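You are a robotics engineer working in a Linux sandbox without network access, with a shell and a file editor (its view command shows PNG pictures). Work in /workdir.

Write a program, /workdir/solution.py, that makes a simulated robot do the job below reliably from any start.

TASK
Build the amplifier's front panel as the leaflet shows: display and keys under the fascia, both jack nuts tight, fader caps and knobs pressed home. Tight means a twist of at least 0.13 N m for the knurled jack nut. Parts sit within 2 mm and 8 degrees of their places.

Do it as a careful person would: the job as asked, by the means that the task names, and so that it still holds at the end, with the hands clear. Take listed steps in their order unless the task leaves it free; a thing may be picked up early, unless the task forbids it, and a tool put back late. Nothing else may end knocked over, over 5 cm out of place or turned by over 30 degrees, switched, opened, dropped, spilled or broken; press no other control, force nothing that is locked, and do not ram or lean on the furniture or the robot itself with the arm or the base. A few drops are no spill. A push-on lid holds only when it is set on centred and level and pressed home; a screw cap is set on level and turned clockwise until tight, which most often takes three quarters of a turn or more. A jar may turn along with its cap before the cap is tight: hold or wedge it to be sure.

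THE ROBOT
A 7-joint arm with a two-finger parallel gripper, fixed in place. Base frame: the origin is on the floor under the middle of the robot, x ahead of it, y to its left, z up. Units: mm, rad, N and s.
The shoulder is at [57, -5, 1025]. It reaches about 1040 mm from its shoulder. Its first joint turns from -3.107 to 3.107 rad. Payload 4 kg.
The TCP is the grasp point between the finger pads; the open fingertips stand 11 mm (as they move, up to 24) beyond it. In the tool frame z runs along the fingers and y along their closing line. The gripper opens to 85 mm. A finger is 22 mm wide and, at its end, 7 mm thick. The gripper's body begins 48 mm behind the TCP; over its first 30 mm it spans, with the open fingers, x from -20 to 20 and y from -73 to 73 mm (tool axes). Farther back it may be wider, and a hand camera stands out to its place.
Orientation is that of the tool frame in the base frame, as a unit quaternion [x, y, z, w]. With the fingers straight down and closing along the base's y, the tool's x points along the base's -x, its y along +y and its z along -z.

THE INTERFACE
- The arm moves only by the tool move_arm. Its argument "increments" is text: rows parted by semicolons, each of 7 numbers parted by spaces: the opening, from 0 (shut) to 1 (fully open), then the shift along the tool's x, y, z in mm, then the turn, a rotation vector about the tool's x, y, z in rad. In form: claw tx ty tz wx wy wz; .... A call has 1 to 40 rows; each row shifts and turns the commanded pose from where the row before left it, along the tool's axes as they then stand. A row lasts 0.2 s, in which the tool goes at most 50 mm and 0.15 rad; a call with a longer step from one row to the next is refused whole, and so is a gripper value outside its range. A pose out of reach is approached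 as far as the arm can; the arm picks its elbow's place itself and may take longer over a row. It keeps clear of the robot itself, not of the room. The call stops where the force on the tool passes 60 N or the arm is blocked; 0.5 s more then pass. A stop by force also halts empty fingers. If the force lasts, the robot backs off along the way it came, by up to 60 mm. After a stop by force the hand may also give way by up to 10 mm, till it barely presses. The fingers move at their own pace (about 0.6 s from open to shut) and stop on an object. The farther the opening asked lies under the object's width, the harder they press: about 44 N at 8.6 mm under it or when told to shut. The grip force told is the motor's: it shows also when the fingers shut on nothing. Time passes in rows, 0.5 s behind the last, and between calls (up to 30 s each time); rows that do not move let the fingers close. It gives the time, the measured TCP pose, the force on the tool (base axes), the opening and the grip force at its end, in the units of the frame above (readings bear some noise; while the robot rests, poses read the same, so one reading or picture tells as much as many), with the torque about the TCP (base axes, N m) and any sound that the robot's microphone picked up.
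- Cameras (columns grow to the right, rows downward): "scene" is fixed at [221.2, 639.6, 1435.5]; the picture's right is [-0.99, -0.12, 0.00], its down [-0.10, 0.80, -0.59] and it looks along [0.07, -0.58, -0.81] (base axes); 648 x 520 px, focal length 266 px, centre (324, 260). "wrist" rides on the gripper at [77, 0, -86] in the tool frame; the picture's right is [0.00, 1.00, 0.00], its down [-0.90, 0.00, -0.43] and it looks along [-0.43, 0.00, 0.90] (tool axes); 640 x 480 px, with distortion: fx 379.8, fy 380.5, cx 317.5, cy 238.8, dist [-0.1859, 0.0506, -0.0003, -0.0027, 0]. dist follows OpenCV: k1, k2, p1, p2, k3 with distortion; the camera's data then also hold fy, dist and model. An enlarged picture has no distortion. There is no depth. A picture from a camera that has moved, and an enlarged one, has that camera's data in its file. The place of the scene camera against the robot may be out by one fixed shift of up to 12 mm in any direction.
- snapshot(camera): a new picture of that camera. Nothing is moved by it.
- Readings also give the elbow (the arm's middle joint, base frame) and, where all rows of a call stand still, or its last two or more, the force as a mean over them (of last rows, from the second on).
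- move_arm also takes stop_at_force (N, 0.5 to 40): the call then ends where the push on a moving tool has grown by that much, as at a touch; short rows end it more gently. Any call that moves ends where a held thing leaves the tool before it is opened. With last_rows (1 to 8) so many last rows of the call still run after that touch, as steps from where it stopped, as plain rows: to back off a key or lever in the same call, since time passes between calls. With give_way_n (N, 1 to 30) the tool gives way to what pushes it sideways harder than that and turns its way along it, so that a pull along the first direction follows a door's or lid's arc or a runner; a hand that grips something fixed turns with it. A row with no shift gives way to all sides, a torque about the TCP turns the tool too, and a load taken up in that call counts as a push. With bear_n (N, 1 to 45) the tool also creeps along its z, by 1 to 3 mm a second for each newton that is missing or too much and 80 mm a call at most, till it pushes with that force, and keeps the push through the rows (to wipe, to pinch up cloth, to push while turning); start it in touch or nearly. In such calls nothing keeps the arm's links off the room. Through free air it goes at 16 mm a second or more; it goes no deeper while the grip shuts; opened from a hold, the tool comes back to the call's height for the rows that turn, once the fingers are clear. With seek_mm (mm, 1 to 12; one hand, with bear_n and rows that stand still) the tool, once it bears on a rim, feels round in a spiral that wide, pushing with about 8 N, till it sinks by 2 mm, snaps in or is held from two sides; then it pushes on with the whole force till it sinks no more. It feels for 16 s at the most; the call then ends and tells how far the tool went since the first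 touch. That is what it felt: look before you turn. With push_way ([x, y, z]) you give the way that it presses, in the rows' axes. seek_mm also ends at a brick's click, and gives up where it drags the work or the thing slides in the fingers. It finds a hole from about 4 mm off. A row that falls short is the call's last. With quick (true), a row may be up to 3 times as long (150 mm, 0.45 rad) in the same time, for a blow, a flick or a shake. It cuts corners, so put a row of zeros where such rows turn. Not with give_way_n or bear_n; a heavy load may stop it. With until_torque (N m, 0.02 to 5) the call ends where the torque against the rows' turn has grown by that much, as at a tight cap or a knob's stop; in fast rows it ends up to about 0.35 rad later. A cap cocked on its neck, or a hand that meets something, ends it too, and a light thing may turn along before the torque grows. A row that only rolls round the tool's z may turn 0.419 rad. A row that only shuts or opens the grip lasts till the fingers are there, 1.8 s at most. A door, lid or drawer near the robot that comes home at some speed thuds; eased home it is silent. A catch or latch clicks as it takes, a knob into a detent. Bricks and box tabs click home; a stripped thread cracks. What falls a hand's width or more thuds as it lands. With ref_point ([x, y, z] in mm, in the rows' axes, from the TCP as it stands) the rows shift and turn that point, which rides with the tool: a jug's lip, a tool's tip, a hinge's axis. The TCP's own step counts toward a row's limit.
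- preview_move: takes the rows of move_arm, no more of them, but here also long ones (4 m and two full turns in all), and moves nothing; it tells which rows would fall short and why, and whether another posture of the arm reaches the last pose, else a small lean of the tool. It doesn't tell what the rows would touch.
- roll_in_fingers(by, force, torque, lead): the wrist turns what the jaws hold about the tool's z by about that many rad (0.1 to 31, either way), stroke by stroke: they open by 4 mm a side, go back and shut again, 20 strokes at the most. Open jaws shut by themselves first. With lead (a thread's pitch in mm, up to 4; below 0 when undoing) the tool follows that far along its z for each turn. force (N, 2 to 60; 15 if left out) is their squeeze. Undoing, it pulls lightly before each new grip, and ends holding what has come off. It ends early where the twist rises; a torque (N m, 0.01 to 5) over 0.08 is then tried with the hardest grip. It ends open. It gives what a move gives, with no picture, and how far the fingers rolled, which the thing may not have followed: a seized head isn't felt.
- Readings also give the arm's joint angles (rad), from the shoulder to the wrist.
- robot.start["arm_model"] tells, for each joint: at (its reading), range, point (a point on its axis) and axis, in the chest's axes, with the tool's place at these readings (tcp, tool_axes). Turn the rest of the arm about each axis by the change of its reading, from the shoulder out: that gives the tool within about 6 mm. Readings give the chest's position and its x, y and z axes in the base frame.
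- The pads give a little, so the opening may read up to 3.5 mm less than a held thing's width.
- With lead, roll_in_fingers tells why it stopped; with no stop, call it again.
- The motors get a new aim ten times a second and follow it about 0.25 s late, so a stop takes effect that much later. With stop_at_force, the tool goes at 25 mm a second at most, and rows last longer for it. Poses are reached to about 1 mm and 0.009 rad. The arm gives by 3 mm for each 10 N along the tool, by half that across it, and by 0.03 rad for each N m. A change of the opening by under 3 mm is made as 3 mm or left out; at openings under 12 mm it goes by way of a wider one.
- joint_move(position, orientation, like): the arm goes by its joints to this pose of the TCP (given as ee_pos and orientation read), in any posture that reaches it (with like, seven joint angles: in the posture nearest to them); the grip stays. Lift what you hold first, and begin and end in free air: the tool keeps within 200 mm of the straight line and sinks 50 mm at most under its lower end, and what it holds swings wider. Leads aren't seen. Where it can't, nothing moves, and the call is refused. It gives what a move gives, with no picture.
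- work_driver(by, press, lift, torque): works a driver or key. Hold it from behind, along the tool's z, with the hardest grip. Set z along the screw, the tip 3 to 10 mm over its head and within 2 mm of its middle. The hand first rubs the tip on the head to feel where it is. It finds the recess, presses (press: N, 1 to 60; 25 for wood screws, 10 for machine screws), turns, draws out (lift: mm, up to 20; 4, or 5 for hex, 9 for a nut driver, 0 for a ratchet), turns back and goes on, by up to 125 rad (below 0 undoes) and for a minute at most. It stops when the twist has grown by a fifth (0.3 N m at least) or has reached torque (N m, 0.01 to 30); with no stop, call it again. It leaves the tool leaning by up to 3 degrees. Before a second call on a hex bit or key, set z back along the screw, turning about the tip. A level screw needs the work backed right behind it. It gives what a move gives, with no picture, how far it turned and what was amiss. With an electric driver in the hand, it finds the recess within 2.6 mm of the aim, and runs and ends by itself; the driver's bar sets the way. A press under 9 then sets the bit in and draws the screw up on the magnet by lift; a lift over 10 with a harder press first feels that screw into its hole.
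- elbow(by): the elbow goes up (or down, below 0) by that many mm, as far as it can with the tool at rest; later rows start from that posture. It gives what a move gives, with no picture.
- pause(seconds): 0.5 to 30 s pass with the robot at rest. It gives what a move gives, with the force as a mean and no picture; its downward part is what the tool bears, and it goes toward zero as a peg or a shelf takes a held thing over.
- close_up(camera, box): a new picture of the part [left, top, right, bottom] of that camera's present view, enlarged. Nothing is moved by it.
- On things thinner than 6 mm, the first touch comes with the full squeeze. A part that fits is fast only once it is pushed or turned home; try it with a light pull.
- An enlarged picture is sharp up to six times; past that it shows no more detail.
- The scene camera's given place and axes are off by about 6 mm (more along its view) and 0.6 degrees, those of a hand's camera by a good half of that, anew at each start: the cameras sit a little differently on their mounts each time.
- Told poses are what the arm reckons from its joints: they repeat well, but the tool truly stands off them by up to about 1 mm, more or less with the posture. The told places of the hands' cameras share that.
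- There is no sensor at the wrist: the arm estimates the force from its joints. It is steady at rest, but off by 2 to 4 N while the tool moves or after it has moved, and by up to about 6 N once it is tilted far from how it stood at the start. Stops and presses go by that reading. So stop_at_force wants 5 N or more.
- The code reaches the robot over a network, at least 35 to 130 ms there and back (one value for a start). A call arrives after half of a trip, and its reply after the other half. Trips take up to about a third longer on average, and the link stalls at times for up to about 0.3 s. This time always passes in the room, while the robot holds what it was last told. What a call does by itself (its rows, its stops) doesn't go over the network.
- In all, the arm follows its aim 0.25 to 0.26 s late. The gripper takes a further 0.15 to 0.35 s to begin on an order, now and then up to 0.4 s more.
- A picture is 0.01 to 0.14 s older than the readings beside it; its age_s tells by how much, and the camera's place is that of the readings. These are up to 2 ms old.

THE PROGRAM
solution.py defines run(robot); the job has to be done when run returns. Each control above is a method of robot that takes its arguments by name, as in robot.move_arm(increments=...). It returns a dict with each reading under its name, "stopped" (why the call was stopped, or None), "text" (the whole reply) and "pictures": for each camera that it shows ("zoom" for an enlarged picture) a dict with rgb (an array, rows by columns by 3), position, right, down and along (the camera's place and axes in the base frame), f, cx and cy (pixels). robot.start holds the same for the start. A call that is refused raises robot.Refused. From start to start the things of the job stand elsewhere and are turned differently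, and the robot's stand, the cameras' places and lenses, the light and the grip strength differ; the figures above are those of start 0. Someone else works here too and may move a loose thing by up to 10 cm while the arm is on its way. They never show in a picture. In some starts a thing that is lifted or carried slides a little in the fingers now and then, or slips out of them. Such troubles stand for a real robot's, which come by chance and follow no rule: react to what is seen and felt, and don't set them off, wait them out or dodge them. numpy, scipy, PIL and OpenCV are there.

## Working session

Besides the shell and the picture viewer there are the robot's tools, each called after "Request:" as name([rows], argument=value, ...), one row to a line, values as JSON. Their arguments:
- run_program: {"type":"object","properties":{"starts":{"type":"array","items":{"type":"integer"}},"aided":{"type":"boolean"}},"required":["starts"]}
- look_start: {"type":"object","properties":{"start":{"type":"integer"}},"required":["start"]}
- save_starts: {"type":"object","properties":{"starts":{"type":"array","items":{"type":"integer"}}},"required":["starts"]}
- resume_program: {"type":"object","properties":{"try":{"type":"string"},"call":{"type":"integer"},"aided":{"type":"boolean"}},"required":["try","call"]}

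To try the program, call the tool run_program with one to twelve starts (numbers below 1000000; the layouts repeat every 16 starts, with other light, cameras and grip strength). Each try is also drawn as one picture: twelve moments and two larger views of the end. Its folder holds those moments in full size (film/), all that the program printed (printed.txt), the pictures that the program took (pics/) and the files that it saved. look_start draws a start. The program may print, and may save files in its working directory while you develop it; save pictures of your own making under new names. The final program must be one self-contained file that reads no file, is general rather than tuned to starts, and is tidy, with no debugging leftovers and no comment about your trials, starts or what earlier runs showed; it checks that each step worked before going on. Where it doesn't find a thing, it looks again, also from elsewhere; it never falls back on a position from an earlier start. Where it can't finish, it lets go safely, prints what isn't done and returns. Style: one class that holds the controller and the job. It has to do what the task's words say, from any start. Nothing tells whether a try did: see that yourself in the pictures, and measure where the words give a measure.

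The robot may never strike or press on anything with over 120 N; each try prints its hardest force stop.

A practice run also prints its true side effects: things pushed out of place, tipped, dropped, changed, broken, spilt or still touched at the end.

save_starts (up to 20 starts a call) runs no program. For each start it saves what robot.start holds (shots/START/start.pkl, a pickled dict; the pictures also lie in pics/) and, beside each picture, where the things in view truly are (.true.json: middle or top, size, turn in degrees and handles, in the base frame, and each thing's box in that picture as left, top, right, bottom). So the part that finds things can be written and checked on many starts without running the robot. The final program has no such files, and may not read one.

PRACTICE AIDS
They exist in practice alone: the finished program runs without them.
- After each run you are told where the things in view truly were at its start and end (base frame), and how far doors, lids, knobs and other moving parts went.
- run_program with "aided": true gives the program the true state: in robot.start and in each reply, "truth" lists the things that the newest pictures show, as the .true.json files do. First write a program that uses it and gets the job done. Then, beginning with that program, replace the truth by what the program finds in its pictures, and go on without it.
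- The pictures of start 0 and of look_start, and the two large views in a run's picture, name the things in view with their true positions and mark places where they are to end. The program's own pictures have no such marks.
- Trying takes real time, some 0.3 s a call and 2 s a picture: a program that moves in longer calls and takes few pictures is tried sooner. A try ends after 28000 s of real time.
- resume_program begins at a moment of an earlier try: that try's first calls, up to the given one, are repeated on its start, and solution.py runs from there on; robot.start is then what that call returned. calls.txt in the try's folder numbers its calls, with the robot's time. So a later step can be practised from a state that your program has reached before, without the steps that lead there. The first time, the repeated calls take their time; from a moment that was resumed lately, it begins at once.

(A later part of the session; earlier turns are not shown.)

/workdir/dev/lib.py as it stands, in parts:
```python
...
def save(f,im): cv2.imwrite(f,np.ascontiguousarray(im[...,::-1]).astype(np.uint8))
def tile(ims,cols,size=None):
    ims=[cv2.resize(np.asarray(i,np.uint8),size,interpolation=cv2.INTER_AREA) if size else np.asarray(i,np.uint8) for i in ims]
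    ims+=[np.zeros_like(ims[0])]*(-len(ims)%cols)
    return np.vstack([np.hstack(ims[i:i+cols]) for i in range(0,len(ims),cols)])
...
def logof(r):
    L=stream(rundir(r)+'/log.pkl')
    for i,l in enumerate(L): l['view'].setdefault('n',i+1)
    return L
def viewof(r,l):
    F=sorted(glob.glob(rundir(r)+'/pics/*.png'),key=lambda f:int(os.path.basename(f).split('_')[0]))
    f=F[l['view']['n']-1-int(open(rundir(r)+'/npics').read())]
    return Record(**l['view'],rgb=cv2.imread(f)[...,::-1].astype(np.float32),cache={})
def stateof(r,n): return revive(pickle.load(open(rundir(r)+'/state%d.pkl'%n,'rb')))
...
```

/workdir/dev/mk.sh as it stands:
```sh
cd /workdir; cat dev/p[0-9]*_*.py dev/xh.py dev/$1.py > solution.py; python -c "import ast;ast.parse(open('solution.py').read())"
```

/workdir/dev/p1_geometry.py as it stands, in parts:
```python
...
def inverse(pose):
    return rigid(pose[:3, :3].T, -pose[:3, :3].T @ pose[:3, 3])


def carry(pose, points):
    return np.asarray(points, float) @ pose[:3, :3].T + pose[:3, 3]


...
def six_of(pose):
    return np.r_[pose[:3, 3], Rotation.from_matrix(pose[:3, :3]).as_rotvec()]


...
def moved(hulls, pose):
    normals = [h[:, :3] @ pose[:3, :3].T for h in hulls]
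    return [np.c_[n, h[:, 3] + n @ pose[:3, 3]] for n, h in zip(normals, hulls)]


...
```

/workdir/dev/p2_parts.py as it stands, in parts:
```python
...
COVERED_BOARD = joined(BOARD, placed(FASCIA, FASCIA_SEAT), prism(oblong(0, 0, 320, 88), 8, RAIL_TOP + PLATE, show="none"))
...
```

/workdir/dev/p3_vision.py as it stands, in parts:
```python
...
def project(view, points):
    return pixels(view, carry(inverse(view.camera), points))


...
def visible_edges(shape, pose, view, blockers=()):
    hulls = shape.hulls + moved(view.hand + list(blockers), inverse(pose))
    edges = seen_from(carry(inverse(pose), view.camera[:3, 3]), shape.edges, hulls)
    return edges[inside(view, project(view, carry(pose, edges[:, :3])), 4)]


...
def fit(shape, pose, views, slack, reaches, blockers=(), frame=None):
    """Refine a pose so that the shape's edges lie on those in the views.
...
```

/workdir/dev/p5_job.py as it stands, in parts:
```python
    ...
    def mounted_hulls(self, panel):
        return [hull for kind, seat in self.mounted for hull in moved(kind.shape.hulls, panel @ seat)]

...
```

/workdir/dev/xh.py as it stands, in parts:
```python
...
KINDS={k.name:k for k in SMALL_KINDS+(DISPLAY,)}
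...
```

```bash
cd /workdir && sed -n '/== 8 nut/,/== 9/p' runs/022_start51/notes.txt | grep -n "tight\|spy\|call" | tr '\n' ' '; echo; awk '$1>=372 && $1<=452' runs/022_start51/joints.txt | cut -d' ' -f1,4-
```

```text
1:== 8 nut 2 call 344 log 72 t 540.5 cpu 26 54:  tight no 57:  tight no 60:  tight no 63:  tight 6: 65:  tight no 68:  tight no 71:  tight no 74:  tight 3: 76:  tight no 79:  tight 3: 81:  tight 3: 82:  spy (-101.0, 792.0) 86:  spy (-101.0, 792.0) 89:== 9 fader cap 1 call 442 log 79 t 903.6 cpu 28 
372 0.36 1.11 0.393 0.777 -0.396 1.157 0.195 762.2 170.3 819.2 23.6 -0.3 -1.0 -0.9
373 0.428 1.255 0.642 0.48 -0.473 1.428 -1.101 763.5 173.9 818.2 17.6 -1.0 -1.4 0.8
374 0.435 1.248 0.646 0.503 -0.473 1.412 -1.101 763.1 174.4 817.8 17.6 2.2 2.5 1.0
375 0.433 1.251 0.646 0.494 -0.475 1.419 -1.1 763.1 174.4 818.1 17.6 2.9 0.0 0.9
376 0.449 1.248 0.681 0.517 -0.503 1.405 -1.087 763.0 174.4 817.3 17.6 3.0 0.6 0.1
377 0.445 1.246 0.668 0.517 -0.496 1.405 -1.084 762.7 174.7 817.5 18.0 3.6 0.2 1.6
378 0.44 1.253 0.661 0.497 -0.485 1.417 -1.094 762.5 174.9 816.9 18.0 4.1 0.9 -0.6
379 0.443 1.246 0.649 0.513 -0.473 1.403 -1.096 762.2 175.3 816.9 18.0 3.8 -0.9 0.3
380 0.442 1.244 0.646 0.517 -0.473 1.401 -1.098 762.0 175.7 816.7 18.0 5.9 0.4 0.2
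381 0.442 1.244 0.641 0.515 -0.466 1.403 -1.098 761.6 176.2 816.9 18.0 5.4 1.4 -0.8
382 0.442 1.246 0.635 0.515 -0.463 1.401 -1.101 761.4 176.6 815.5 18.0 7.3 0.6 -0.6
383 0.44 1.241 0.63 0.524 -0.461 1.396 -1.093 761.3 176.1 816.6 18.0 7.1 1.3 -1.1
384 0.44 1.241 0.623 0.52 -0.452 1.396 -1.101 761.1 176.9 816.2 18.0 7.6 1.4 -1.6
385 0.443 1.236 0.621 0.536 -0.447 1.384 -1.094 761.0 176.8 815.9 18.0 7.1 1.1 -1.0
386 0.443 1.236 0.621 0.534 -0.45 1.386 -1.093 760.9 176.9 816.1 18.0 10.7 4.5 -0.7
387 0.445 1.23 0.614 0.55 -0.443 1.374 -1.091 760.4 177.3 815.5 18.0 10.6 3.0 -2.1
388 0.436 1.23 0.579 0.538 -0.408 1.377 -1.107 760.5 177.2 816.0 17.6 7.3 2.6 0.8
389 0.431 1.222 0.543 0.55 -0.377 1.365 -1.107 760.2 177.3 815.9 17.6 10.6 4.9 -0.1
390 0.429 1.218 0.518 0.553 -0.349 1.356 -1.119 760.2 177.3 815.4 18.0 9.5 2.7 -1.8
391 0.424 1.215 0.494 0.559 -0.325 1.349 -1.124 760.0 177.2 815.5 17.6 8.4 4.4 -0.7
392 0.421 1.213 0.473 0.559 -0.302 1.349 -1.131 759.7 177.3 815.5 17.6 8.4 0.9 -0.4
393 0.412 1.215 0.449 0.55 -0.284 1.354 -1.134 759.7 177.2 815.4 17.6 10.2 2.9 -1.0
394 0.408 1.213 0.433 0.55 -0.267 1.353 -1.141 759.4 177.1 815.0 17.6 12.0 2.7 -0.8
395 0.407 1.21 0.419 0.559 -0.253 1.344 -1.143 759.3 176.8 814.9 17.6 9.5 1.2 -0.1
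396 0.405 1.206 0.405 0.564 -0.241 1.34 -1.148 759.0 176.8 814.9 17.6 11.7 2.4 -1.0
397 0.403 1.206 0.396 0.562 -0.229 1.34 -1.152 758.6 176.9 815.1 17.6 12.2 1.3 -1.0
398 0.405 1.199 0.387 0.578 -0.218 1.326 -1.154 757.9 176.5 814.7 17.6 11.0 0.0 0.5
399 0.403 1.197 0.379 0.579 -0.209 1.326 -1.155 757.8 176.3 815.1 17.6 10.9 2.9 -0.1
400 0.401 1.197 0.372 0.579 -0.202 1.326 -1.161 757.5 176.3 815.0 17.6 11.1 0.8 -2.0
401 0.401 1.194 0.365 0.585 -0.194 1.323 -1.159 757.4 175.9 815.2 17.6 11.9 0.0 -1.2
402 0.398 1.194 0.358 0.586 -0.19 1.323 -1.164 757.0 176.0 815.1 17.6 12.2 -0.6 -0.1
403 0.398 1.19 0.353 0.592 -0.183 1.318 -1.164 756.4 176.1 815.6 17.6 8.7 0.0 -0.8
404 0.394 1.194 0.347 0.585 -0.182 1.325 -1.166 756.2 175.7 815.2 17.6 12.2 -0.9 -0.3
405 0.255 1.068 0.042 0.846 -0.031 1.07 0.031 753.5 167.5 815.3 17.6 4.9 -3.8 -1.2
406 0.353 1.101 0.209 0.782 -0.099 1.14 -0.571 753.8 171.9 815.3 17.6 7.7 -3.3 -1.1
407 0.4 1.185 0.344 0.604 -0.171 1.309 -1.173 755.7 175.5 815.4 17.6 11.1 -2.8 -0.2
408 0.25 1.065 0.033 0.855 -0.024 1.063 0.033 753.0 167.3 815.3 17.6 7.9 -6.1 -0.2
409 0.351 1.096 0.204 0.792 -0.096 1.131 -0.572 753.2 171.6 815.3 17.6 7.4 -3.6 0.5
410 0.4 1.18 0.339 0.614 -0.168 1.302 -1.175 754.8 174.9 815.3 17.6 11.7 -0.6 -1.1
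411 0.253 1.066 0.031 0.852 -0.014 1.068 0.024 752.7 167.2 815.5 17.6 7.7 -7.2 -2.2
412 0.353 1.093 0.201 0.799 -0.086 1.126 -0.579 752.7 171.4 815.4 17.6 9.5 -3.5 -1.6
413 0.396 1.178 0.332 0.616 -0.162 1.302 -1.173 754.6 174.9 815.4 17.6 13.9 -0.3 0.4
414 0.25 1.059 0.024 0.869 -0.01 1.051 0.017 752.2 167.2 815.1 17.6 6.7 -4.2 -0.6
415 0.33 1.082 0.159 0.82 -0.066 1.103 -0.45 752.3 170.3 815.2 17.6 0.0 -0.5 -0.8
416 0.239 1.107 0.014 0.764 -0.016 1.122 0.037 762.9 169.8 814.5 18.0 0.8 -0.1 -2.1
417 0.325 1.133 0.18 0.71 -0.077 1.182 -0.576 762.7 167.6 814.3 18.0 1.8 -4.1 0.1
418 0.361 1.227 0.305 0.501 -0.14 1.384 -1.183 761.1 166.6 814.2 18.0 -5.5 -5.9 -1.5
419 0.234 1.101 0.007 0.773 -0.014 1.117 0.033 761.2 169.0 814.6 17.6 0.7 -0.1 -2.8
420 0.321 1.127 0.169 0.719 -0.075 1.178 -0.574 761.3 168.1 814.8 17.6 -0.2 -5.5 -2.6
421 0.361 1.218 0.3 0.522 -0.14 1.367 -1.176 760.5 167.2 814.7 18.0 -4.1 -5.9 0.6
422 0.241 1.098 0.01 0.782 -0.005 1.11 0.024 760.7 169.3 814.6 17.6 -0.3 -1.6 -2.2
423 0.326 1.127 0.173 0.719 -0.07 1.18 -0.579 760.5 168.4 814.7 17.6 -3.1 -6.1 -2.0
424 0.363 1.223 0.297 0.508 -0.134 1.381 -1.175 759.9 168.3 814.3 18.0 -4.1 -7.1 0.7
425 0.234 1.101 0.0 0.775 -0.005 1.117 0.031 760.3 168.8 813.8 18.0 0.0 -1.2 -1.1
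426 0.262 1.101 0.047 0.775 -0.019 1.119 -0.129 760.9 169.2 813.9 18.0 -0.2 -0.4 -1.5
427 0.229 1.105 -0.003 0.768 -0.009 1.117 0.038 762.3 169.5 814.0 18.0 1.1 -2.3 0.4
428 0.321 1.136 0.166 0.702 -0.065 1.189 -0.576 762.8 167.7 814.3 17.6 -2.3 -4.3 -0.2
429 0.358 1.225 0.29 0.506 -0.129 1.379 -1.171 761.1 166.9 814.1 18.0 -6.3 -6.4 3.1
430 0.229 1.105 -0.005 0.77 -0.005 1.119 0.037 761.6 169.3 813.9 18.0 -0.1 -0.8 -0.1
431 0.262 1.107 0.049 0.766 -0.021 1.121 -0.157 762.6 169.2 814.1 17.6 -2.3 0.3 -1.9
432 0.23 1.108 -0.005 0.759 -0.003 1.126 0.035 762.5 169.6 814.7 18.0 -0.9 -0.6 -0.8
433 0.248 1.105 0.024 0.766 -0.01 1.121 -0.072 762.2 169.3 814.6 18.0 -0.9 -1.1 -1.6
435 0.356 1.229 0.286 0.496 -0.126 1.388 -1.173 760.9 167.0 814.4 18.0 -4.5 -7.9 3.2
436 0.356 1.223 0.286 0.508 -0.127 1.377 -1.173 760.7 167.2 814.2 18.0 -4.0 -6.0 2.3
437 0.356 1.225 0.284 0.503 -0.126 1.382 -1.173 760.8 167.3 814.4 18.0 -5.1 -8.4 -0.1
439 0.356 1.225 0.286 0.504 -0.126 1.382 -1.175 760.7 167.4 814.3 23.6 -0.2 -0.6 -2.3
440 0.353 1.201 0.283 0.438 -0.129 1.457 -1.178 762.5 173.7 850.1 23.6 -1.4 1.9 -2.1
441 0.279 1.134 -0.016 0.501 0.093 1.421 0.49 759.5 179.4 875.8 85.2 0.0 1.2 -2.5
443 0.269 0.6 -0.087 1.662 0.063 0.887 0.412 512.3 154.3 863.4 85.2 0.5 1.3 -2.5
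447 0.258 0.665 -0.084 1.765 0.079 0.717 0.419 500.4 144.1 810.1 23.2 -1.3 0.2 1.4
449 0.258 0.681 -0.082 1.77 0.08 0.696 0.417 500.6 144.1 801.0 23.2 -0.7 -0.4 -1.7
450 0.269 0.679 -0.072 1.777 0.084 0.686 0.403 500.7 143.6 800.6 23.2 0.6 1.2 -3.9
451 0.262 0.724 -0.077 1.782 0.086 0.642 0.414 500.4 143.7 778.4 23.2 0.2 -0.7 -0.7
452 0.255 0.721 -0.082 1.791 0.084 0.628 0.417 500.4 143.7 778.5 12.0 0.4 -0.5 -1.4
```

```bash
cd /workdir && sed -n '/== 17/,$p' runs/022_start62/notes.txt | grep -v "^    id" | cut -c1-420; awk '$1>=733 && $1<=742' runs/022_start62/joints.txt | cut -d' ' -f1,2,11-; echo; sed -n '/== 0/,/== 1 /p' runs/022_start54/notes.txt | grep -v "^    id" | cut -c1-520;  awk '$1>=64 && $1<=76' runs/022_start54/joints.txt | cut -d' ' -f1,2,11-
```

```text
== 17 volume knob call 672 log 132 t 1128.4 cpu 31
  plan 1.44 32 lean 0.35 0.35 roll 0.05 -0.54 tip [-0.68  0.    9.06] to [112.  19.  40.]
  take 0.76 [-0.34  0.68  0.  ]
  grip 31.9 [-0.72  0.    0.67 -0.   -3.41 -0.  ] [-0.4, -0.3, 2.9]
  held 0.52/25 0.58/28 0.62/20 [ 0.16 -0.02  0.34 -0.02  0.09  0.09]
  panel 0.69 29 [-0.68  0.79 -0.01 -0.12  0.09  1.05]
  push -0.3,-0.1,18.2 F0,0,0 | -0.2,-0.0,15.6 F0,0,0 | -0.2,-0.1,14.2 F0,0,1 | 0.2,-0.3,13.6 F-0,-1,4 | 0.3,-0.4,13.4 F-1,-3,6 | 0.3,-0.4,13.3 F-1,-5,10
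  held 0.52/25 0.59/27 0.69/22 [ 0.03  0.07  0.1  -0.12  0.23  0.39]
  panel 0.63 38 [ 0.29  0.14 -0.01 -0.07  0.06  0.37]
  push -0.3,0.3,17.8 F0,0,0 | -0.1,-0.7,15.9 F-1,0,1 | -0.3,-0.2,13.7 F-1,0,1 | 0.0,0.0,13.6 F-1,-2,3 | 0.0,-0.1,13.4 F-2,-3,6 | -0.3,-1.1,3.7 F1,1,-2
  push -0.3,-1.1,3.7 F1,1,-2 | -0.2,-0.9,5.8 F-0,-3,-1 | -0.1,-0.5,3.4 F-1,-5,1 | -0.1,-0.7,2.0 F-2,-6,1 | -0.1,-0.7,2.0 F-2,-7,4 | 0.0,-0.7,2.0 F-3,-10,7 | -0.1,-0.7,1.9 F-2,-9,10 | -0.1,-0.9,1.8 F-1,-7,12 | -0.1,-0.9,1.6 F-0,-5,16 | -0.1,-0.9,1.5 F-1,-7,19
  panel 0.84 46 [ 0.04 -0.37  0.17 -0.26 -0.71 -0.64]
  check 0.61 [ 0.06 -0.01  3.    0.55  1.1  -0.64]
  push -0.4,0.1,8.7 F0,0,0 | 0.6,0.3,7.2 F-1,-0,0 | -0.0,0.1,5.4 F-0,-0,-0 | 0.1,0.4,4.0 F-0,0,1 | -0.0,0.1,3.9 F0,-0,3 | 0.1,0.1,3.8 F-0,-1,6 | 0.2,0.2,3.7 F-1,-2,9 | 0.1,0.1,3.6 F-2,-3,13 | 0.1,0.1,3.5 F-2,-5,17 | -0.3,-0.4,3.1 F-3,-6,22 | -0.4,-0.6,3.1 F-2,-5,25 | -0.4,-0.7,3.0 F-2,-6,29 | -0.4,-0.8,2.9 F-1,-5,31 | -0.5,-0.9,2.9 F-2,-4,33
  ** call 738 move_arm stopped in row 1: the arm was blocked; the commanded pose is now the measured one w 0.0 [756.2, 266.3, 836.3]
  hard [-1.7, 0.6, 6.8] False
  astray [-1.68 -0.98  3.75  1.99 -0.01  0.15] [0.309, 1.159, -0.265, 0.52, 0.258, 1.321, -0.45]
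  panel 0.86 48 [ 0.25  0.27  0.18 -0.46 -0.78  0.06]
  check 0.44 [-0.    0.02  2.15 -0.61  0.02  0.24]
  push 0.1,0.2,9.2 F0,0,0 | -0.0,0.2,6.3 F-0,-1,1 | 0.1,0.2,5.7 F-0,-1,1 | -0.0,-0.8,3.8 F1,-1,2 | -0.0,-0.5,3.7 F-0,-4,5 | 0.1,-0.5,3.6 F-0,-4,8 | 0.1,-0.6,3.5 F-1,-5,12 | 0.1,-0.6,3.4 F-2,-6,16 | -0.1,-1.0,3.4 F-1,-6,18 | -0.5,-1.3,3.2 F-1,-6,22 | -0.4,-1.4,3.1 F-2,-8,26 | -0.2,-1.6,2.7 F-1,-6,30 | -0.3,-1.7,2.7 F-1,-6,32
  ** call 758 move_arm stopped in row 1: the arm was blocked; the commanded pose is now the measured one w 0.0 [755.9, 265.9, 836.5]
  hard [-0.6, -1.1, 6.0] False
  panel 0.82 46 [-0.22  0.13  0.19 -0.47 -0.85 -0.01]
  check 0.61 [-0.05 -0.02  1.84  0.24 -1.19  0.34]
  push 0.1,-0.3,9.1 F0,0,0 | 0.1,-0.3,6.5 F-0,-0,1 | 0.0,-0.3,4.9 F-0,0,1 | 0.0,0.1,4.0 F-0,0,2 | -0.0,0.0,3.9 F-0,-1,5 | -0.0,0.0,3.9 F-1,-1,7 | -0.0,0.0,3.8 F-1,-3,11 | -0.1,-0.0,3.7 F-2,-5,15 | -0.2,-0.1,3.5 F-2,-5,19 | -0.6,-0.5,3.0 F-2,-6,23 | -0.6,-0.7,3.0 F-2,-6,27 | -0.7,-0.9,2.9 F-1,-5,30 | -0.7,-1.0,2.8 F-2,-5,34
  ** call 781 move_arm stopped in row 1: the arm was blocked; the commanded pose is now the measured one w 0.0 [755.9, 266.7, 835.0]
  hard [-2.2, -0.3, 5.8] True
  panel 0.83 48 [ 0.36  0.26  0.2  -0.52 -0.82  0.24]
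  check 0.67 [-0.01 -0.02  1.43  0.2  -0.27 -0.04]
733 1194.5 755.9 267.2 835.2 0.0 -6.6 -1.2 25.6
734 1195.7 755.7 267.2 835.2 0.0 -4.6 -1.6 28.7
735 1196.9 755.6 267.1 835.1 0.0 -5.7 -1.7 32.9
736 1197.9 755.5 267.0 835.0 0.0 -4.0 -1.5 35.2
737 1198.7 755.4 267.0 835.0 0.0 -3.9 -0.9 37.2
738 1200.1 756.2 266.3 836.3 0.0 -1.7 0.6 6.8
739 1200.9 756.1 266.4 836.3 0.0 -2.4 -0.2 7.4
740 1201.7 755.1 267.5 862.4 0.0 0.4 0.0 1.6
741 1204.1 749.7 272.5 884.1 85.3 0.1 1.1 1.7

== 0 display call 28 log 6 t 43.4 cpu 7
display 0.89 [-198.33 -247.56   -0.3    -0.1     0.74 -150.1 ]
  plan 2.01 66 lean 0.01 0.00 roll -2.57 0.24 tip [ -0. -11.   7.] to [-74.   22.   28.4]
  take 0.91 [-0.82  0.78  0.06]
  grip 66.0 [ 0.17 -0.   -0.21  0.   -3.58 -0.  ] [1.2, 0.5, -0.9]
  held 0.65/90 0.65/90 0.65/90 [ 0.04  0.14 -0.34 -0.19  5.9   0.19]
  panel 0.85 146 [ 0.05 -0.16  0.43  0.18  0.22  0.22]
  push 0.1,0.1,11.0 F0,0,0 | 0.4,-0.6,9.3 F-1,1,-1 | -0.1,-0.4,8.0 F-1,-2,-1 | 0.1,-0.3,7.0 F-1,-4,1 | 0.2,-0.3,6.5 F-0,-5,3 | 0.2,-0.3,6.2 F-0,-6,7 | 0.3,-0.5,5.3 F-0,-6,11 | 0.3,-0.6,4.1 F1,-6,16
  panel 0.72 112 [ 0.83 -0.02  0.39  0.04  1.15 -0.35]
  check 0.65 [ 0.   -0.03  4.91  1.02 -0.38 -0.91]
  ** call 71 move_arm stopped in row 3: the force on the tool passed its limit at 60 N (the readings are from after the stop); the commanded pose is now the measured one w 0.0 [262.6, 557.5, 815.6]
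  push 0.7,-0.7,9.3 F0,0,0 | -0.7,0.4,7.0 F-3,2,-2 | 0.1,0.7,5.4 F-2,1,0 | 0.0,0.2,5.3 F-2,1,1 | -0.1,0.2,5.3 F-2,1,4 | -0.1,0.2,5.2 F-2,-0,8 | -0.1,0.3,5.2 F-3,-3,14 | 0.2,0.2,4.7 F-1,-3,20
  panel 0.73 113 [-0.61  0.21  0.13  0.23  0.62 -0.03]
  check 0.74 [ 0.02 -0.07  0.16  3.59  0.65  1.77]
== 1 blue key call 75 log 16 t 110.7 cpu 9
64 99.6 261.9 558.7 821.7 0.0 -0.5 3.3 -1.8
65 100.8 262.7 558.9 820.1 0.0 0.1 2.1 0.3
66 101.8 262.6 558.5 820.0 0.0 0.6 2.9 1.4
67 102.8 262.5 558.5 820.0 0.0 0.4 2.0 4.5
68 103.8 262.5 558.5 819.9 0.0 0.1 1.1 7.6
69 105.1 262.5 558.6 819.9 0.0 -0.5 -1.2 13.8
70 106.3 262.8 558.4 819.4 0.0 0.8 -1.5 20.2
71 107.6 262.6 557.5 815.6 0.0 0.2 0.7 1.7
72 108.5 262.6 558.5 815.4 0.0 1.0 1.6 0.9
73 109.3 262.3 558.3 845.9 0.0 -0.6 0.8 -0.8
74 110.7 264.2 576.9 869.7 85.2 2.2 1.7 -1.1
76 113.4 79.2 594.7 865.4 85.2 2.0 0.4 -0.4
```

```bash
cd /workdir && sed -n '/== 13/,/== 14/p' runs/022_start59/notes.txt | grep -v "push" | cut -c1-260; python - <<'E'
exec(open('/workdir/dev/lib.py').read())
L=logof('022_start59'); print([(i,l['tag'],l.get('kind','')[:3],l['view']['call']) for i,l in enumerate(L) if 558<l['view']['call']<830 or l['view']['call']>890])
E
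cat dev/show.py dev/res.py
```

```text
== 13 fader cap 5 call 558 log 126 t 972.3 cpu 37
    id key cap white (0, 0, 0) 0.31 0.27
    id jack nut brass (0, 0, 0) 0.24 0.05
    id fader cap black (0, 0, 0) 0.87 1.00
    id tone knob blue (0, 0, 0) 0.28 0.13
    id volume knob silver (0, 0, 0) 0.12 0.72
  plan 1.52 16 lean 0.26 0.26 roll -1.31 -1.35 tip [-1.04  0.    4.59] to [71.  28.  39.9]
  take 0.93 [0.13 0.14 0.  ]
  grip 15.9 [ 0.02 -0.    0.55 -0.    2.15  0.  ] [1.9, 0.2, 0.8]
  ** call 568 move_arm stopped in row 7: the held thing left the tool; the commanded pose is now the measured one heard: thud w 0.0 [632.0, 219.3, 872.0]
stock bla-fad(-411,-19)0.29 red-ton(242,-134)0.80 bla-fad(141,-161)0.64 gre-ton(291,-74)0.82 sil-vol(246,22)0.73 blu-ton(225,-54)0.62
    id key cap white (0, 0, 0) 0.32 0.13
    id jack nut brass (0, 0, 0) 0.31 0.10
    id fader cap black (0, 0, 0) 0.33 1.00
    id tone knob blue (0, 0, 0) 0.22 0.10
    id volume knob silver (0, 0, 0) 0.20 0.71
    id key cap blue (1.66, 0, 0) 0.33 0.12
    id key cap white (3.141592653589793, 0, 0) 0.35 0.19
    id jack nut brass (1.5707963267948966, 0, 0) 0.30 0.15
    id fader cap black (1.5707963267948966, 0, 0) 0.59 1.00
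    id fader cap black (0, 1.5707963267948966, 0) 0.99 1.00
    id fader cap black (3.141592653589793, 0, 0) 0.41 1.00
    id tone knob blue (1.5707963267948966, 0, 0) 0.20 0.17
    id tone knob blue (3.141592653589793, 0, 0) 0.18 0.11
    id volume knob silver (1.5707963267948966, 0, 0) 0.13 0.55
    id volume knob silver (3.141592653589793, 0, 0) 0.12 0.55
  plan 3.88 16 lean 0.87 0.70 roll -2.31 1.37 tip [-2.3   0.    6.22] to [71.  28.  39.9]
  take 0.92 [ 0.27 -0.39  0.01]
  grip 15.9 [ 0.72  0.   -0.57 -0.    1.11 -0.  ] [1.0, 1.5, 1.9]
  held 0.83/70 0.83/70 0.86/72 [-0.02  0.03 -0.08 -0.08  2.19  0.43]
  panel 0.97 173 [ 0.71  0.27  0.43  0.24  1.   -0.02]
  held 0.85/71 0.85/71 0.92/77 [ 0.01  0.01 -0.   -0.11  2.72  0.79]
  panel 0.97 172 [-0.21 -0.06  0.42  0.14  0.16  0.26]
  held 0.85/71 0.85/71 0.75/63 [ 0.01  0.   -0.04  0.01  1.51  0.07]
  panel 0.96 173 [ 0.12 -0.03  0.12  0.    1.46 -0.05]
  posture [-0.26  0.17 -1.02 -0.02  0.94 -0.11 -0.39]
  held 0.82/69 0.82/69 0.82/69 [ 0.   -0.01 -0.01  0.54  1.43 -0.48]
    id key cap blue (0, 0, 0) 0.54 0.09
    id jack nut brass (0, 0, 0) 0.24 0.11
    id fader cap black (0, 0, 0) 0.44 1.00
    id tone knob blue (0, 0, 0) 0.22 0.09
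    id volume knob silver (0, 0, 0) 0.11 0.74
    id key cap blue (1.66, 0, 0) 0.30 0.15
    id key cap white (3.141592653589793, 0, 0) 0.41 0.30
    id jack nut brass (1.5707963267948966, 0, 0) 0.46 0.13
    id fader cap black (1.5707963267948966, 0, 0) 0.59 1.00
    id fader cap black (0, 1.5707963267948966, 0) 1.00 1.00
    id fader cap black (3.141592653589793, 0, 0) 0.51 1.00
    id tone knob blue (1.5707963267948966, 0, 0) 0.21 0.14
    id tone knob blue (3.141592653589793, 0, 0) 0.15 0.11
    id volume knob silver (1.5707963267948966, 0, 0) 0.13 0.58
    id volume knob silver (3.141592653589793, 0, 0) 0.12 0.57
  plan 3.88 16 lean 0.87 0.70 roll 2.28 1.37 tip [-2.3   0.    6.22] to [71.  28.  39.9]
  take 0.95 [0.68 0.19 0.  ]
  grip 15.9 [ 0.39 -0.   -1.93 -0.    2.59 -0.  ] [-1.5, 2.2, 4.4]
  held 0.90/76 0.90/76 0.79/66 [ 0.19  0.03  0.18 -1.01  2.28  1.63]
  panel 0.96 173 [0.11 0.05 0.4  0.33 0.63 0.36]
  panel 0.98 116 [-0.79  0.05 -0.04 -0.05 -0.01 -0.62]
  check 0.77 [ 0.06  0.06  2.79 -1.18  1.78  2.32]
  panel 0.95 114 [ 0.05  0.   -0.02 -0.17  0.05  0.15]
  check 0.76 [-0.03  0.09  1.1  -1.44 -0.01  2.14]
== 14 blue tone knob call 786 log 154 t 1229.5 cpu 46
[(126, 'wide', '', 560), (127, 'close', 'fad', 561), (128, 'take', 'fad', 563), (129, 'survey', '', 570), (130, 'survey', '', 572), (131, 'survey', '', 574), (132, 'survey', '', 576), (133, 'survey', '', 578), (134, 'survey', '', 580), (135, 'wide', '', 582), (136, 'close', 'fad', 583), (137, 'take', 'fad', 585), (138, 'held', 'fad', 594), (139, 'panel', '', 595), (140, 'held', 'fad', 606), (141, 'panel', '', 607), (142, 'held', 'fad', 674), (143, 'panel', '', 675), (144, 'held', 'fad', 730), (145, 'wide', '', 741), (146, 'close', 'fad', 742), (147, 'take', 'fad', 744), (148, 'held', 'fad', 750), (149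, 'panel', '', 751), (150, 'panel', '', 770), (151, 'check', 'fad', 770), (152, 'panel', '', 786), (153, 'check', 'fad', 786), (154, 'wide', '', 788), (155, 'close', 'ton', 789), (156, 'take', 'ton', 791), (157, 'held', 'ton', 799), (158, 'panel', '', 800), (159, 'panel', '', 821), (160, 'check', 'ton', 821), (161, 'wide', '', 823), (162, 'close', 'ton', 824), (163, 'take', 'ton', 826), (173, 'panel', '', 893), (174, 'check', 'ton', 893), (175, 'wide', '', 895), (176, 'close', 'vol', 896), (177, 'take', 'vol', 898), (178, 'held', 'vol', 907), (179, 'panel', '', 908), (180, 'held', 'vol', 919), (181, 'panel', '', 920), (182, 'held', 'vol', 984), (183, 'panel', '', 985), (184, 'held', 'vol', 1031), (185, 'wide', '', 1043), (186, 'close', 'vol', 1044), (187, 'take', 'vol', 1046), (188, 'held', 'vol', 1052), (189, 'panel', '', 1053), (190, 'panel', '', 1072), (191, 'check', 'vol', 1072), (192, 'panel', '', 1091), (193, 'check', 'vol', 1091)]
exec(open('/workdir/dev/lib.py').read())
import sys
r=sys.argv[1]; L=logof(r)
if len(sys.argv)==2: print(' '.join('%d:%s@%d'%(i,l['tag'],l['view']['call']) for i,l in enumerate(L))); sys.exit()
ims=[]
for i in sys.argv[2:]:
    if ':' in i: r,i=i.split(':'); L=logof(r)
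    l=L[int(i)]; v=viewof(r,l); it=[]
    if 'pose' in l: it.append((KINDS[l['kind']].shape,l['pose']))
    for k,sh in (('board',BOARD),('fascia',FASCIA),('covered',COVERED_BOARD)):
        if k in l: it.append((sh,l[k]))
    im=draw(v,it); cv2.putText(im,i+' '+l['tag'],(5,18),0,.6,(255,255,0),2)
    ims.append(cv2.resize(im,(640,480)))
save('/tmp/a.png',tile(ims,min(3,len(ims))))
import sys,glob,pickle,zlib,base64,os
r,n=sys.argv[1],int(sys.argv[2]); last=int(sys.argv[3]) if len(sys.argv)>3 else 99
raw=open(f'/workdir/runs/{r}/state{n}.pkl','rb').read()
open('/workdir/dev/xr.py','w').write(f"STATE={base64.b64encode(zlib.compress(raw))!r}\ndef run(robot):\n    b=resumed(robot,STATE); b.last={last}; b.build()\n")
os.system('sh /workdir/dev/mk.sh xr'); print('resume',r,'call',pickle.loads(raw)['calls'])
```

```bash
cd /workdir && python dev/show.py 022_start59 136 138 139 148 176 178 180 186 188; sed -n '/== 13/,/== 14/p' runs/022_start59/notes.txt | grep "push" | cut -c1-330 | sed -n '1,8p;15,17p';  sed -n '/== 17/,$p' runs/022_start59/notes.txt | grep -v "^    id"| cut -c1-250 | sed -n '1,12p;17,20p;26,35p'
```

```text
  push 0.0,-0.1,12.5 F0,0,0 | 0.3,0.2,10.4 F0,0,-1 | 0.2,-0.3,9.4 F1,0,-1 | 0.0,-0.3,7.1 F0,1,0 | 0.2,-0.2,6.8 F-0,0,2 | 0.1,-0.1,6.6 F0,-1,4 | 0.3,0.1,6.6 F0,-2,6 | 0.3,0.1,6.4 F-0,-3,10
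  push -0.2,0.0,13.4 F0,0,0 | -0.5,0.4,11.1 F-0,-0,1 | 0.4,0.3,9.2 F-1,-0,1 | 0.2,0.5,8.3 F-0,-0,2 | -0.0,0.1,6.8 F0,-1,5 | -0.0,0.1,6.7 F-0,-1,6 | -0.1,0.2,6.5 F-1,-3,9
  push -0.6,0.4,12.0 F0,0,0 | 0.5,-0.2,10.3 F-1,-0,0 | -0.2,0.2,8.8 F-1,-1,2 | -0.7,-0.2,8.1 F-2,-2,3 | -0.7,-0.2,6.6 F-3,-3,6 | -0.8,-0.4,6.4 F-3,-2,8 | -0.8,-0.3,6.4 F-2,-3,10
  push 0.1,0.2,12.9 F0,0,0 | 0.0,-0.0,10.4 F-1,-0,-0 | -0.2,-0.3,9.3 F-1,-1,1 | 0.2,-0.8,7.8 F-0,-3,3 | 0.3,-0.6,6.9 F-0,-4,4 | 0.2,-0.5,6.7 F-0,-5,6 | 0.2,-0.5,6.5 F-1,-7,10
  push -0.1,-0.0,11.5 F0,0,0 | -0.3,-0.2,9.7 F-0,-1,1 | 0.7,-0.1,8.1 F1,-1,2 | 0.9,-0.0,7.3 F2,-2,4 | 0.9,-0.1,7.2 F3,-1,6 | 0.9,-0.0,7.0 F2,-2,9
  push 0.1,0.3,12.3 F0,0,0 | -0.2,0.5,11.0 F-0,-0,1 | 0.1,-0.0,9.2 F1,2,3 | 0.1,0.1,9.1 F1,1,5 | 0.6,0.5,7.4 F1,0,8 | 0.6,0.5,7.2 F1,1,10
  push 0.2,-0.2,12.3 F0,0,0 | 0.3,0.1,10.3 F-0,0,2 | -0.2,0.6,8.7 F-1,2,3 | -0.7,1.2,8.0 F-1,2,4 | -0.3,1.0,7.2 F-1,3,5 | -0.1,1.0,6.7 F-1,1,9 | 0.1,1.1,6.5 F-1,1,10
  push 0.8,0.3,12.6 F0,0,0 | -0.5,-0.4,11.0 F0,0,0 | -0.6,-0.2,8.7 F0,1,0 | -0.7,0.3,8.1 F-2,1,2 | -0.7,0.2,6.9 F-3,1,4 | -0.7,0.2,6.7 F-3,0,6 | -0.7,0.4,6.4 F-4,-1,10
  push -1.0,0.2,1.8 F0,0,0 | 0.6,-0.0,0.6 F0,-0,2 | 0.6,-0.0,0.5 F-0,-1,5
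  push 0.0,-0.2,12.6 F0,0,0 | 0.0,0.1,9.5 F0,-0,1 | 0.1,0.2,7.8 F1,-0,1 | 0.5,0.5,5.7 F0,-1,3 | 0.3,0.4,5.6 F2,1,4 | 0.3,0.3,5.5 F2,0,6 | 0.6,0.2,5.1 F2,-1,9 | 0.6,0.2,5.0 F1,-1,10
  push 0.6,0.2,5.0 F1,-1,10 | 0.6,0.3,4.7 F1,-4,15 | 0.6,0.3,4.6 F-0,-6,20 | 0.6,0.1,4.3 F-1,-6,24 | 0.6,-0.1,4.2 F-1,-6,28 | 0.6,-0.1,4.2 F-1,-5,30
== 17 volume knob call 893 log 175 t 1348.6 cpu 49
  plan 1.31 32 lean 0.35 0.35 roll 0.09 -0.52 tip [-0.68  0.    9.06] to [112.  19.  40.]
  take 0.49 [-0.31  0.04  0.  ]
  grip 31.4 [ 0.02  0.    1.17  0.    3.04 -0.  ] [1.8, -0.4, -1.3]
  held 0.54/27 0.52/26 0.75/24 [ 0.1   0.02  0.21 -1.3  -0.08  0.37]
  panel 0.90 52 [ 3.41  0.55 -0.02 -0.08 -0.01  0.43]
  push -0.3,0.0,17.4 F0,0,0 | 0.7,-0.2,16.1 F-1,0,0 | -0.2,0.3,14.9 F-1,-0,2 | -0.2,0.3,14.9 F-1,-1,5 | -0.1,0.5,14.9 F-2,-3,9 | -0.1,0.8,14.8 F-2,-2,10
  held 0.57/28 0.54/27 0.60/30 [-0.01  0.02  0.03 -0.29  0.11  0.24]
  panel 0.80 45 [ 0.42 -0.1  -0.01 -0.1   0.11  0.63]
  push 0.0,0.3,18.3 F0,0,0 | 0.1,-1.1,15.7 F-0,0,0 | 0.3,-0.1,14.8 F-1,-0,2 | 0.2,-0.1,14.7 F-0,-1,5 | 0.2,-0.1,14.7 F-1,-3,10
  push -0.0,0.2,16.6 F0,0,0 | -0.1,-0.0,15.6 F0,1,0 | -0.1,0.1,14.6 F-0,-1,3 | -0.2,0.0,14.6 F-0,-1,5 | -0.2,0.0,14.6 F-1,-3,9 | -0.1,0.4,14.6 F-1,-4,11
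  push -0.6,-0.4,17.5 F0,0,0 | -0.3,-0.3,15.1 F-0,-0,1 | -0.2,0.1,14.7 F-0,-1,5 | 0.0,0.3,14.6 F-2,-2,6 | 0.2,0.3,14.6 F-1,-2,10
  held 0.48/24 0.50/25 0.53/17 [-0.01 -0.03 -0.02  0.73 -0.75 -0.39]
  panel 0.84 47 [ 0.    0.14 -0.01 -0.12  0.04  0.41]
  push 0.2,0.3,17.8 F0,0,0 | 0.4,0.3,15.3 F1,0,0 | 0.4,-0.5,14.7 F1,-1,2 | 0.3,-0.4,14.7 F1,-1,5 | 0.3,-0.4,14.7 F0,-3,9 | 0.3,-0.4,14.7 F0,-4,11
  push 0.1,-0.0,17.2 F0,0,0 | 0.4,-0.1,15.3 F0,-0,1 | 0.5,-0.2,14.8 F0,-1,3 | 0.4,-0.2,14.7 F0,-2,6 | 0.4,-0.2,14.7 F-0,-4,10
  push 0.3,0.2,2.6 F0,0,0 | -0.1,0.2,0.1 F0,0,1 | -0.1,0.4,0.0 F0,-0,3 | -0.2,0.3,-0.1 F-1,-1,7
  plan 0.70 32 lean 0.18 0.17 roll -0.03 -0.39 tip [-0.69  0.    7.05] to [112.  19.  40.]
  take 0.63 [-0.17 -0.09  0.  ]
  grip 31.4 [ 0.   -0.   -0.26  0.    2.6  -0.  ] [0.0, 0.9, 0.1]
  held 0.60/32 0.60/32 0.61/33 [-0.14  0.17 -0.05  0.76  3.47  0.3 ]
  panel 0.88 56 [-3.64  0.21  0.1  -0.15 -0.42 -0.34]
  push 0.1,-0.1,17.0 F0,0,0 | 0.4,0.2,14.8 F-0,-0,1 | 0.0,-0.4,12.9 F-1,1,-0 | 0.0,-0.8,10.5 F-1,1,-0 | -0.3,-0.5,9.2 F-2,-2,0 | -0.2,-0.3,6.8 F-3,-2,1
  push -0.2,-0.3,6.8 F-3,-2,1 | -0.2,-0.3,5.6 F-3,-2,1 | -0.2,-0.4,2.3 F-4,-2,1 | -0.3,-0.4,1.7 F-4,-4,3 | -0.3,-0.4,1.7 F-5,-5,6 | -0.5,-0.4,1.5 F-4,-4,8 | -0.5,-0.5,1.5 F-3,-3,12 | -0.5,-0.5,1.4 F-4,-5,16 | -0.7,-0.6,1.4 F-3,-3,18
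  panel 0.95 55 [ 0.16 -0.38  0.15 -0.48 -0.59 -0.08]
  check 0.64 [ 0.02  0.04  1.59 -0.38  0.62  0.09]
```

View /tmp/a.png

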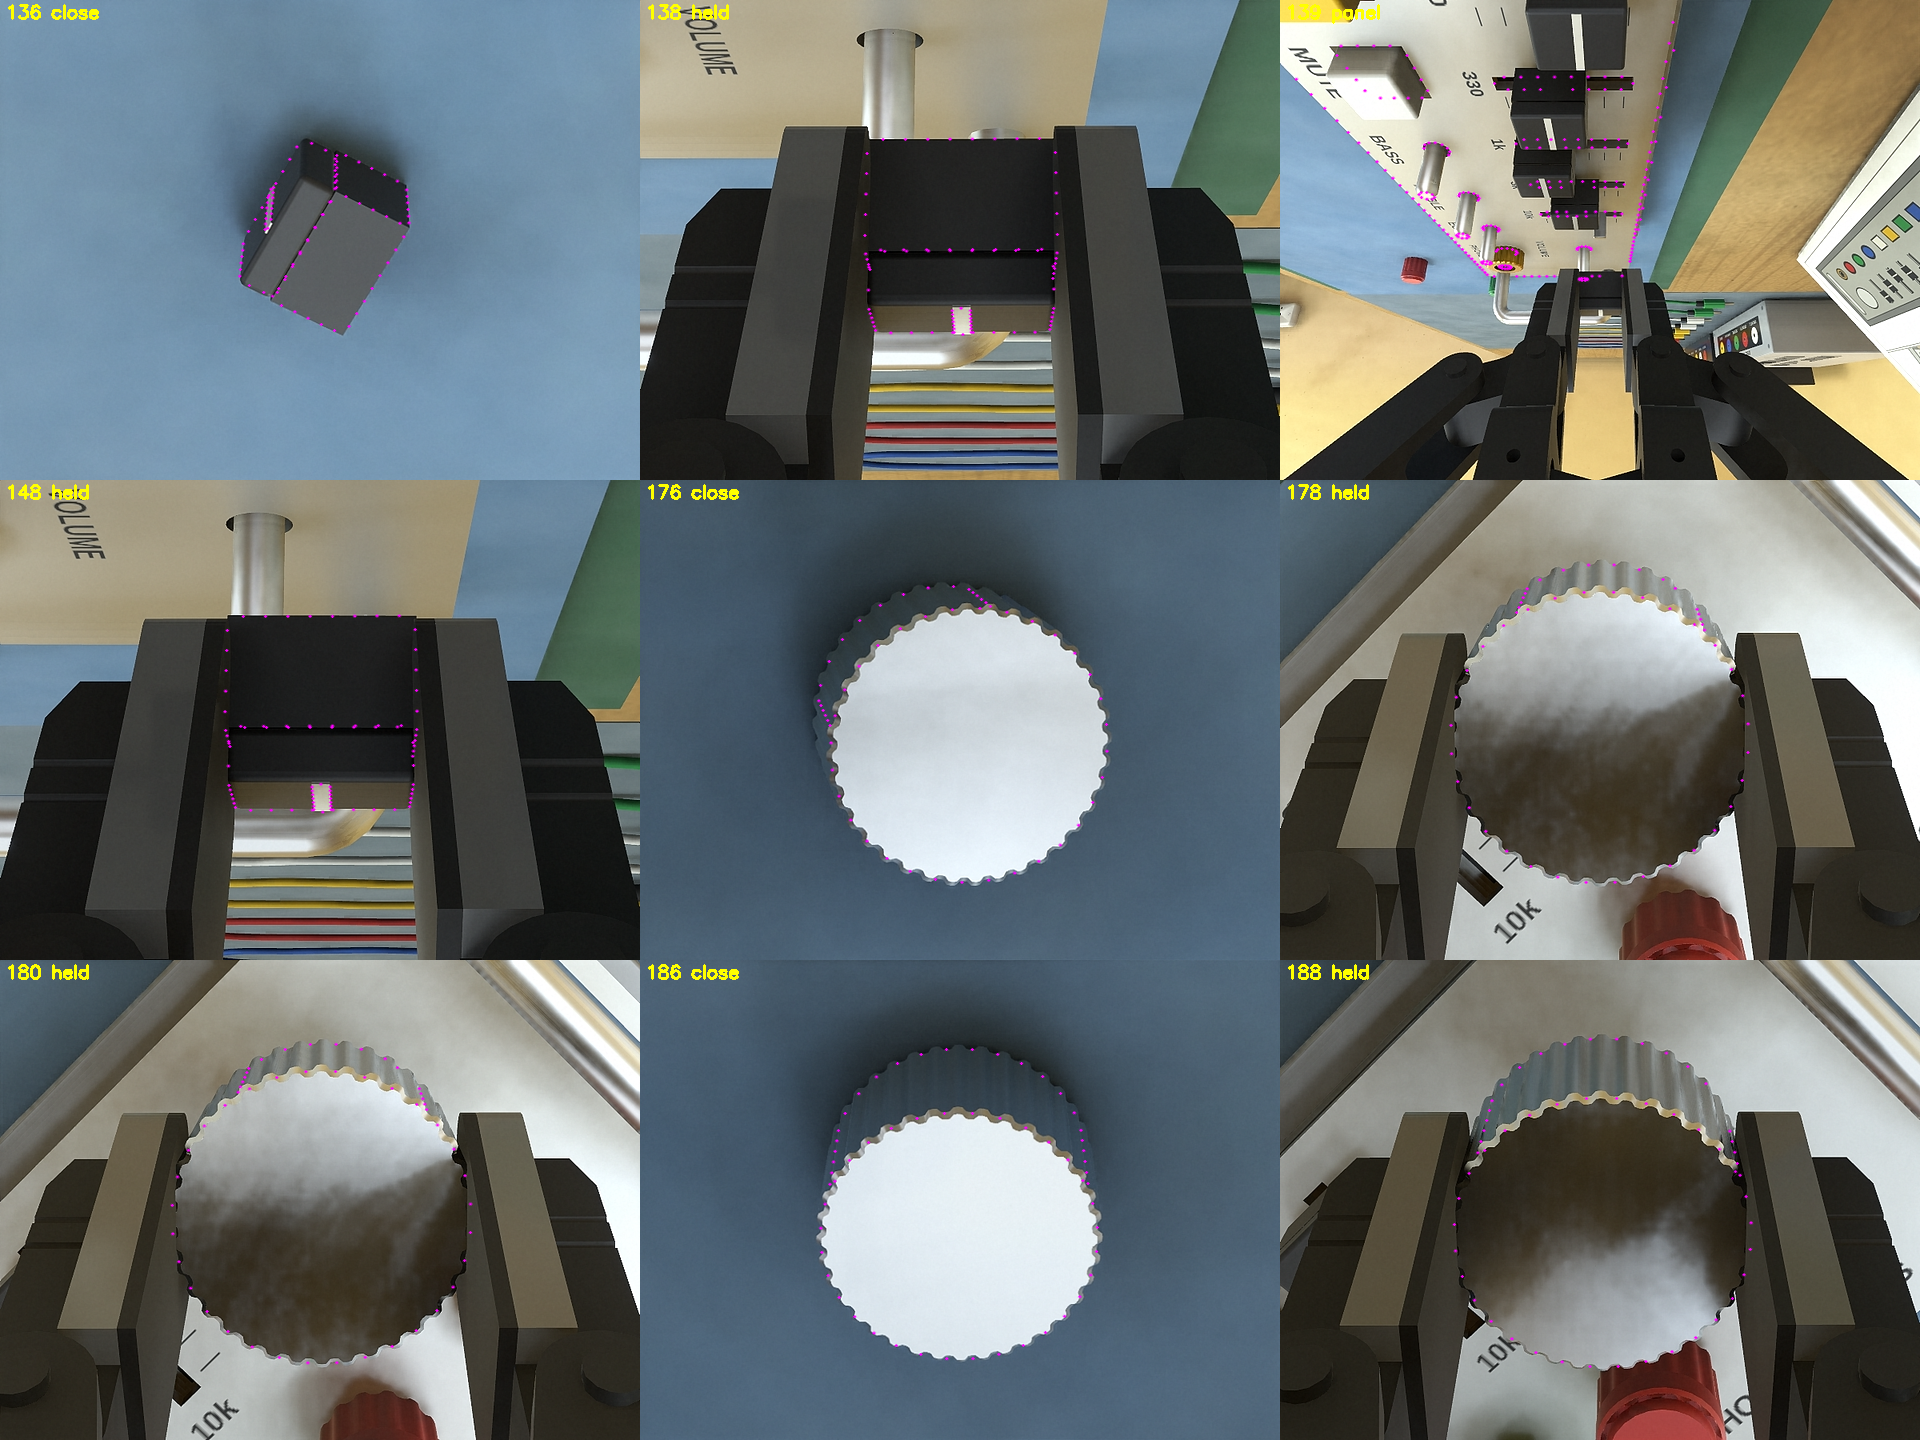

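```bash
cd /workdir && cat > /tmp/t.py <<'E'
exec(open('/workdir/dev/lib.py').read())
ims=[]
for r,i in (('022_start59',179),('022_start59',189),('022_start62',136),('022_start48',None),('022_start54',-1),('022_start54',-2)):
    L=logof(r)
    if i is None: i=[k for k,l in enumerate(L) if l['tag']=='held' and l['kind']=='volume knob'][0]+1
    n=17
    if i<0: i=[k for k,l in enumerate(L) if l['tag']=='held' and l['kind']=='tone knob'][i]+1; n=16
    b=stateof(r,n); l=L[i]; v=viewof(r,l); h=L[i-1]
    bl=b.mounted_hulls(b.panel)+moved(KINDS[h['kind']].shape.hulls,h['pose'])
    im=v.rgb.astype(np.uint8).copy()
    f=fit(COVERED_BOARD,b.panel,[v],(1.5, 1.5, 0.5, 0.003, 0.003, 0.005), (2, 1.5, 1, 0.7), bl)
    print(r,i,f.support,f.count,six_of(inverse(b.panel)@f.pose)*S,six_of(inverse(b.panel)@l['covered'])*S)
    for P,c in ((f.pose,(0,255,0)),(l['covered'],(255,0,255))):
        e=visible_edges(COVERED_BOARD,P,v,bl)
        for p in project(v,carry(P,e[:,:3])): cv2.circle(im,(int(p[0]*16),int(p[1]*16)),20,c,-1,cv2.LINE_AA,4)
    ims.append(im)
save('/tmp/a.png',tile(ims,3))
E
python /tmp/t.py
```

```text
022_start59 179 0.875 49 [ 0.26  0.56  0.03 -0.04 -0.05  0.28] [ 3.41  0.55 -0.02 -0.08 -0.01  0.43]
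022_start59 189 0.875 56 [ 0.17  0.78  0.09 -0.39 -0.3   1.15] [ 0.19  0.81  0.1  -0.15 -0.42  1.12]
022_start62 136 0.6904761904761905 29 [-0.68  0.79 -0.01 -0.12  0.09  1.05] [-0.68  0.79 -0.01 -0.12  0.09  1.05]
022_start48 162 0.7 49 [-0.1   0.6  -0.   -0.24  0.05  1.22] [-0.1   0.6  -0.   -0.23  0.06  1.19]
022_start54 138 0.5789473684210527 77 [-0.31  0.66  0.33 -0.02 -1.01  0.91] [-0.33  0.67  0.32  0.16 -0.71  1.52]
022_start54 136 0.5923076923076923 77 [-0.24  0.91  0.29 -0.02 -0.82  1.05] [-0.24  0.91  0.29 -0.02 -0.82  1.05]
```

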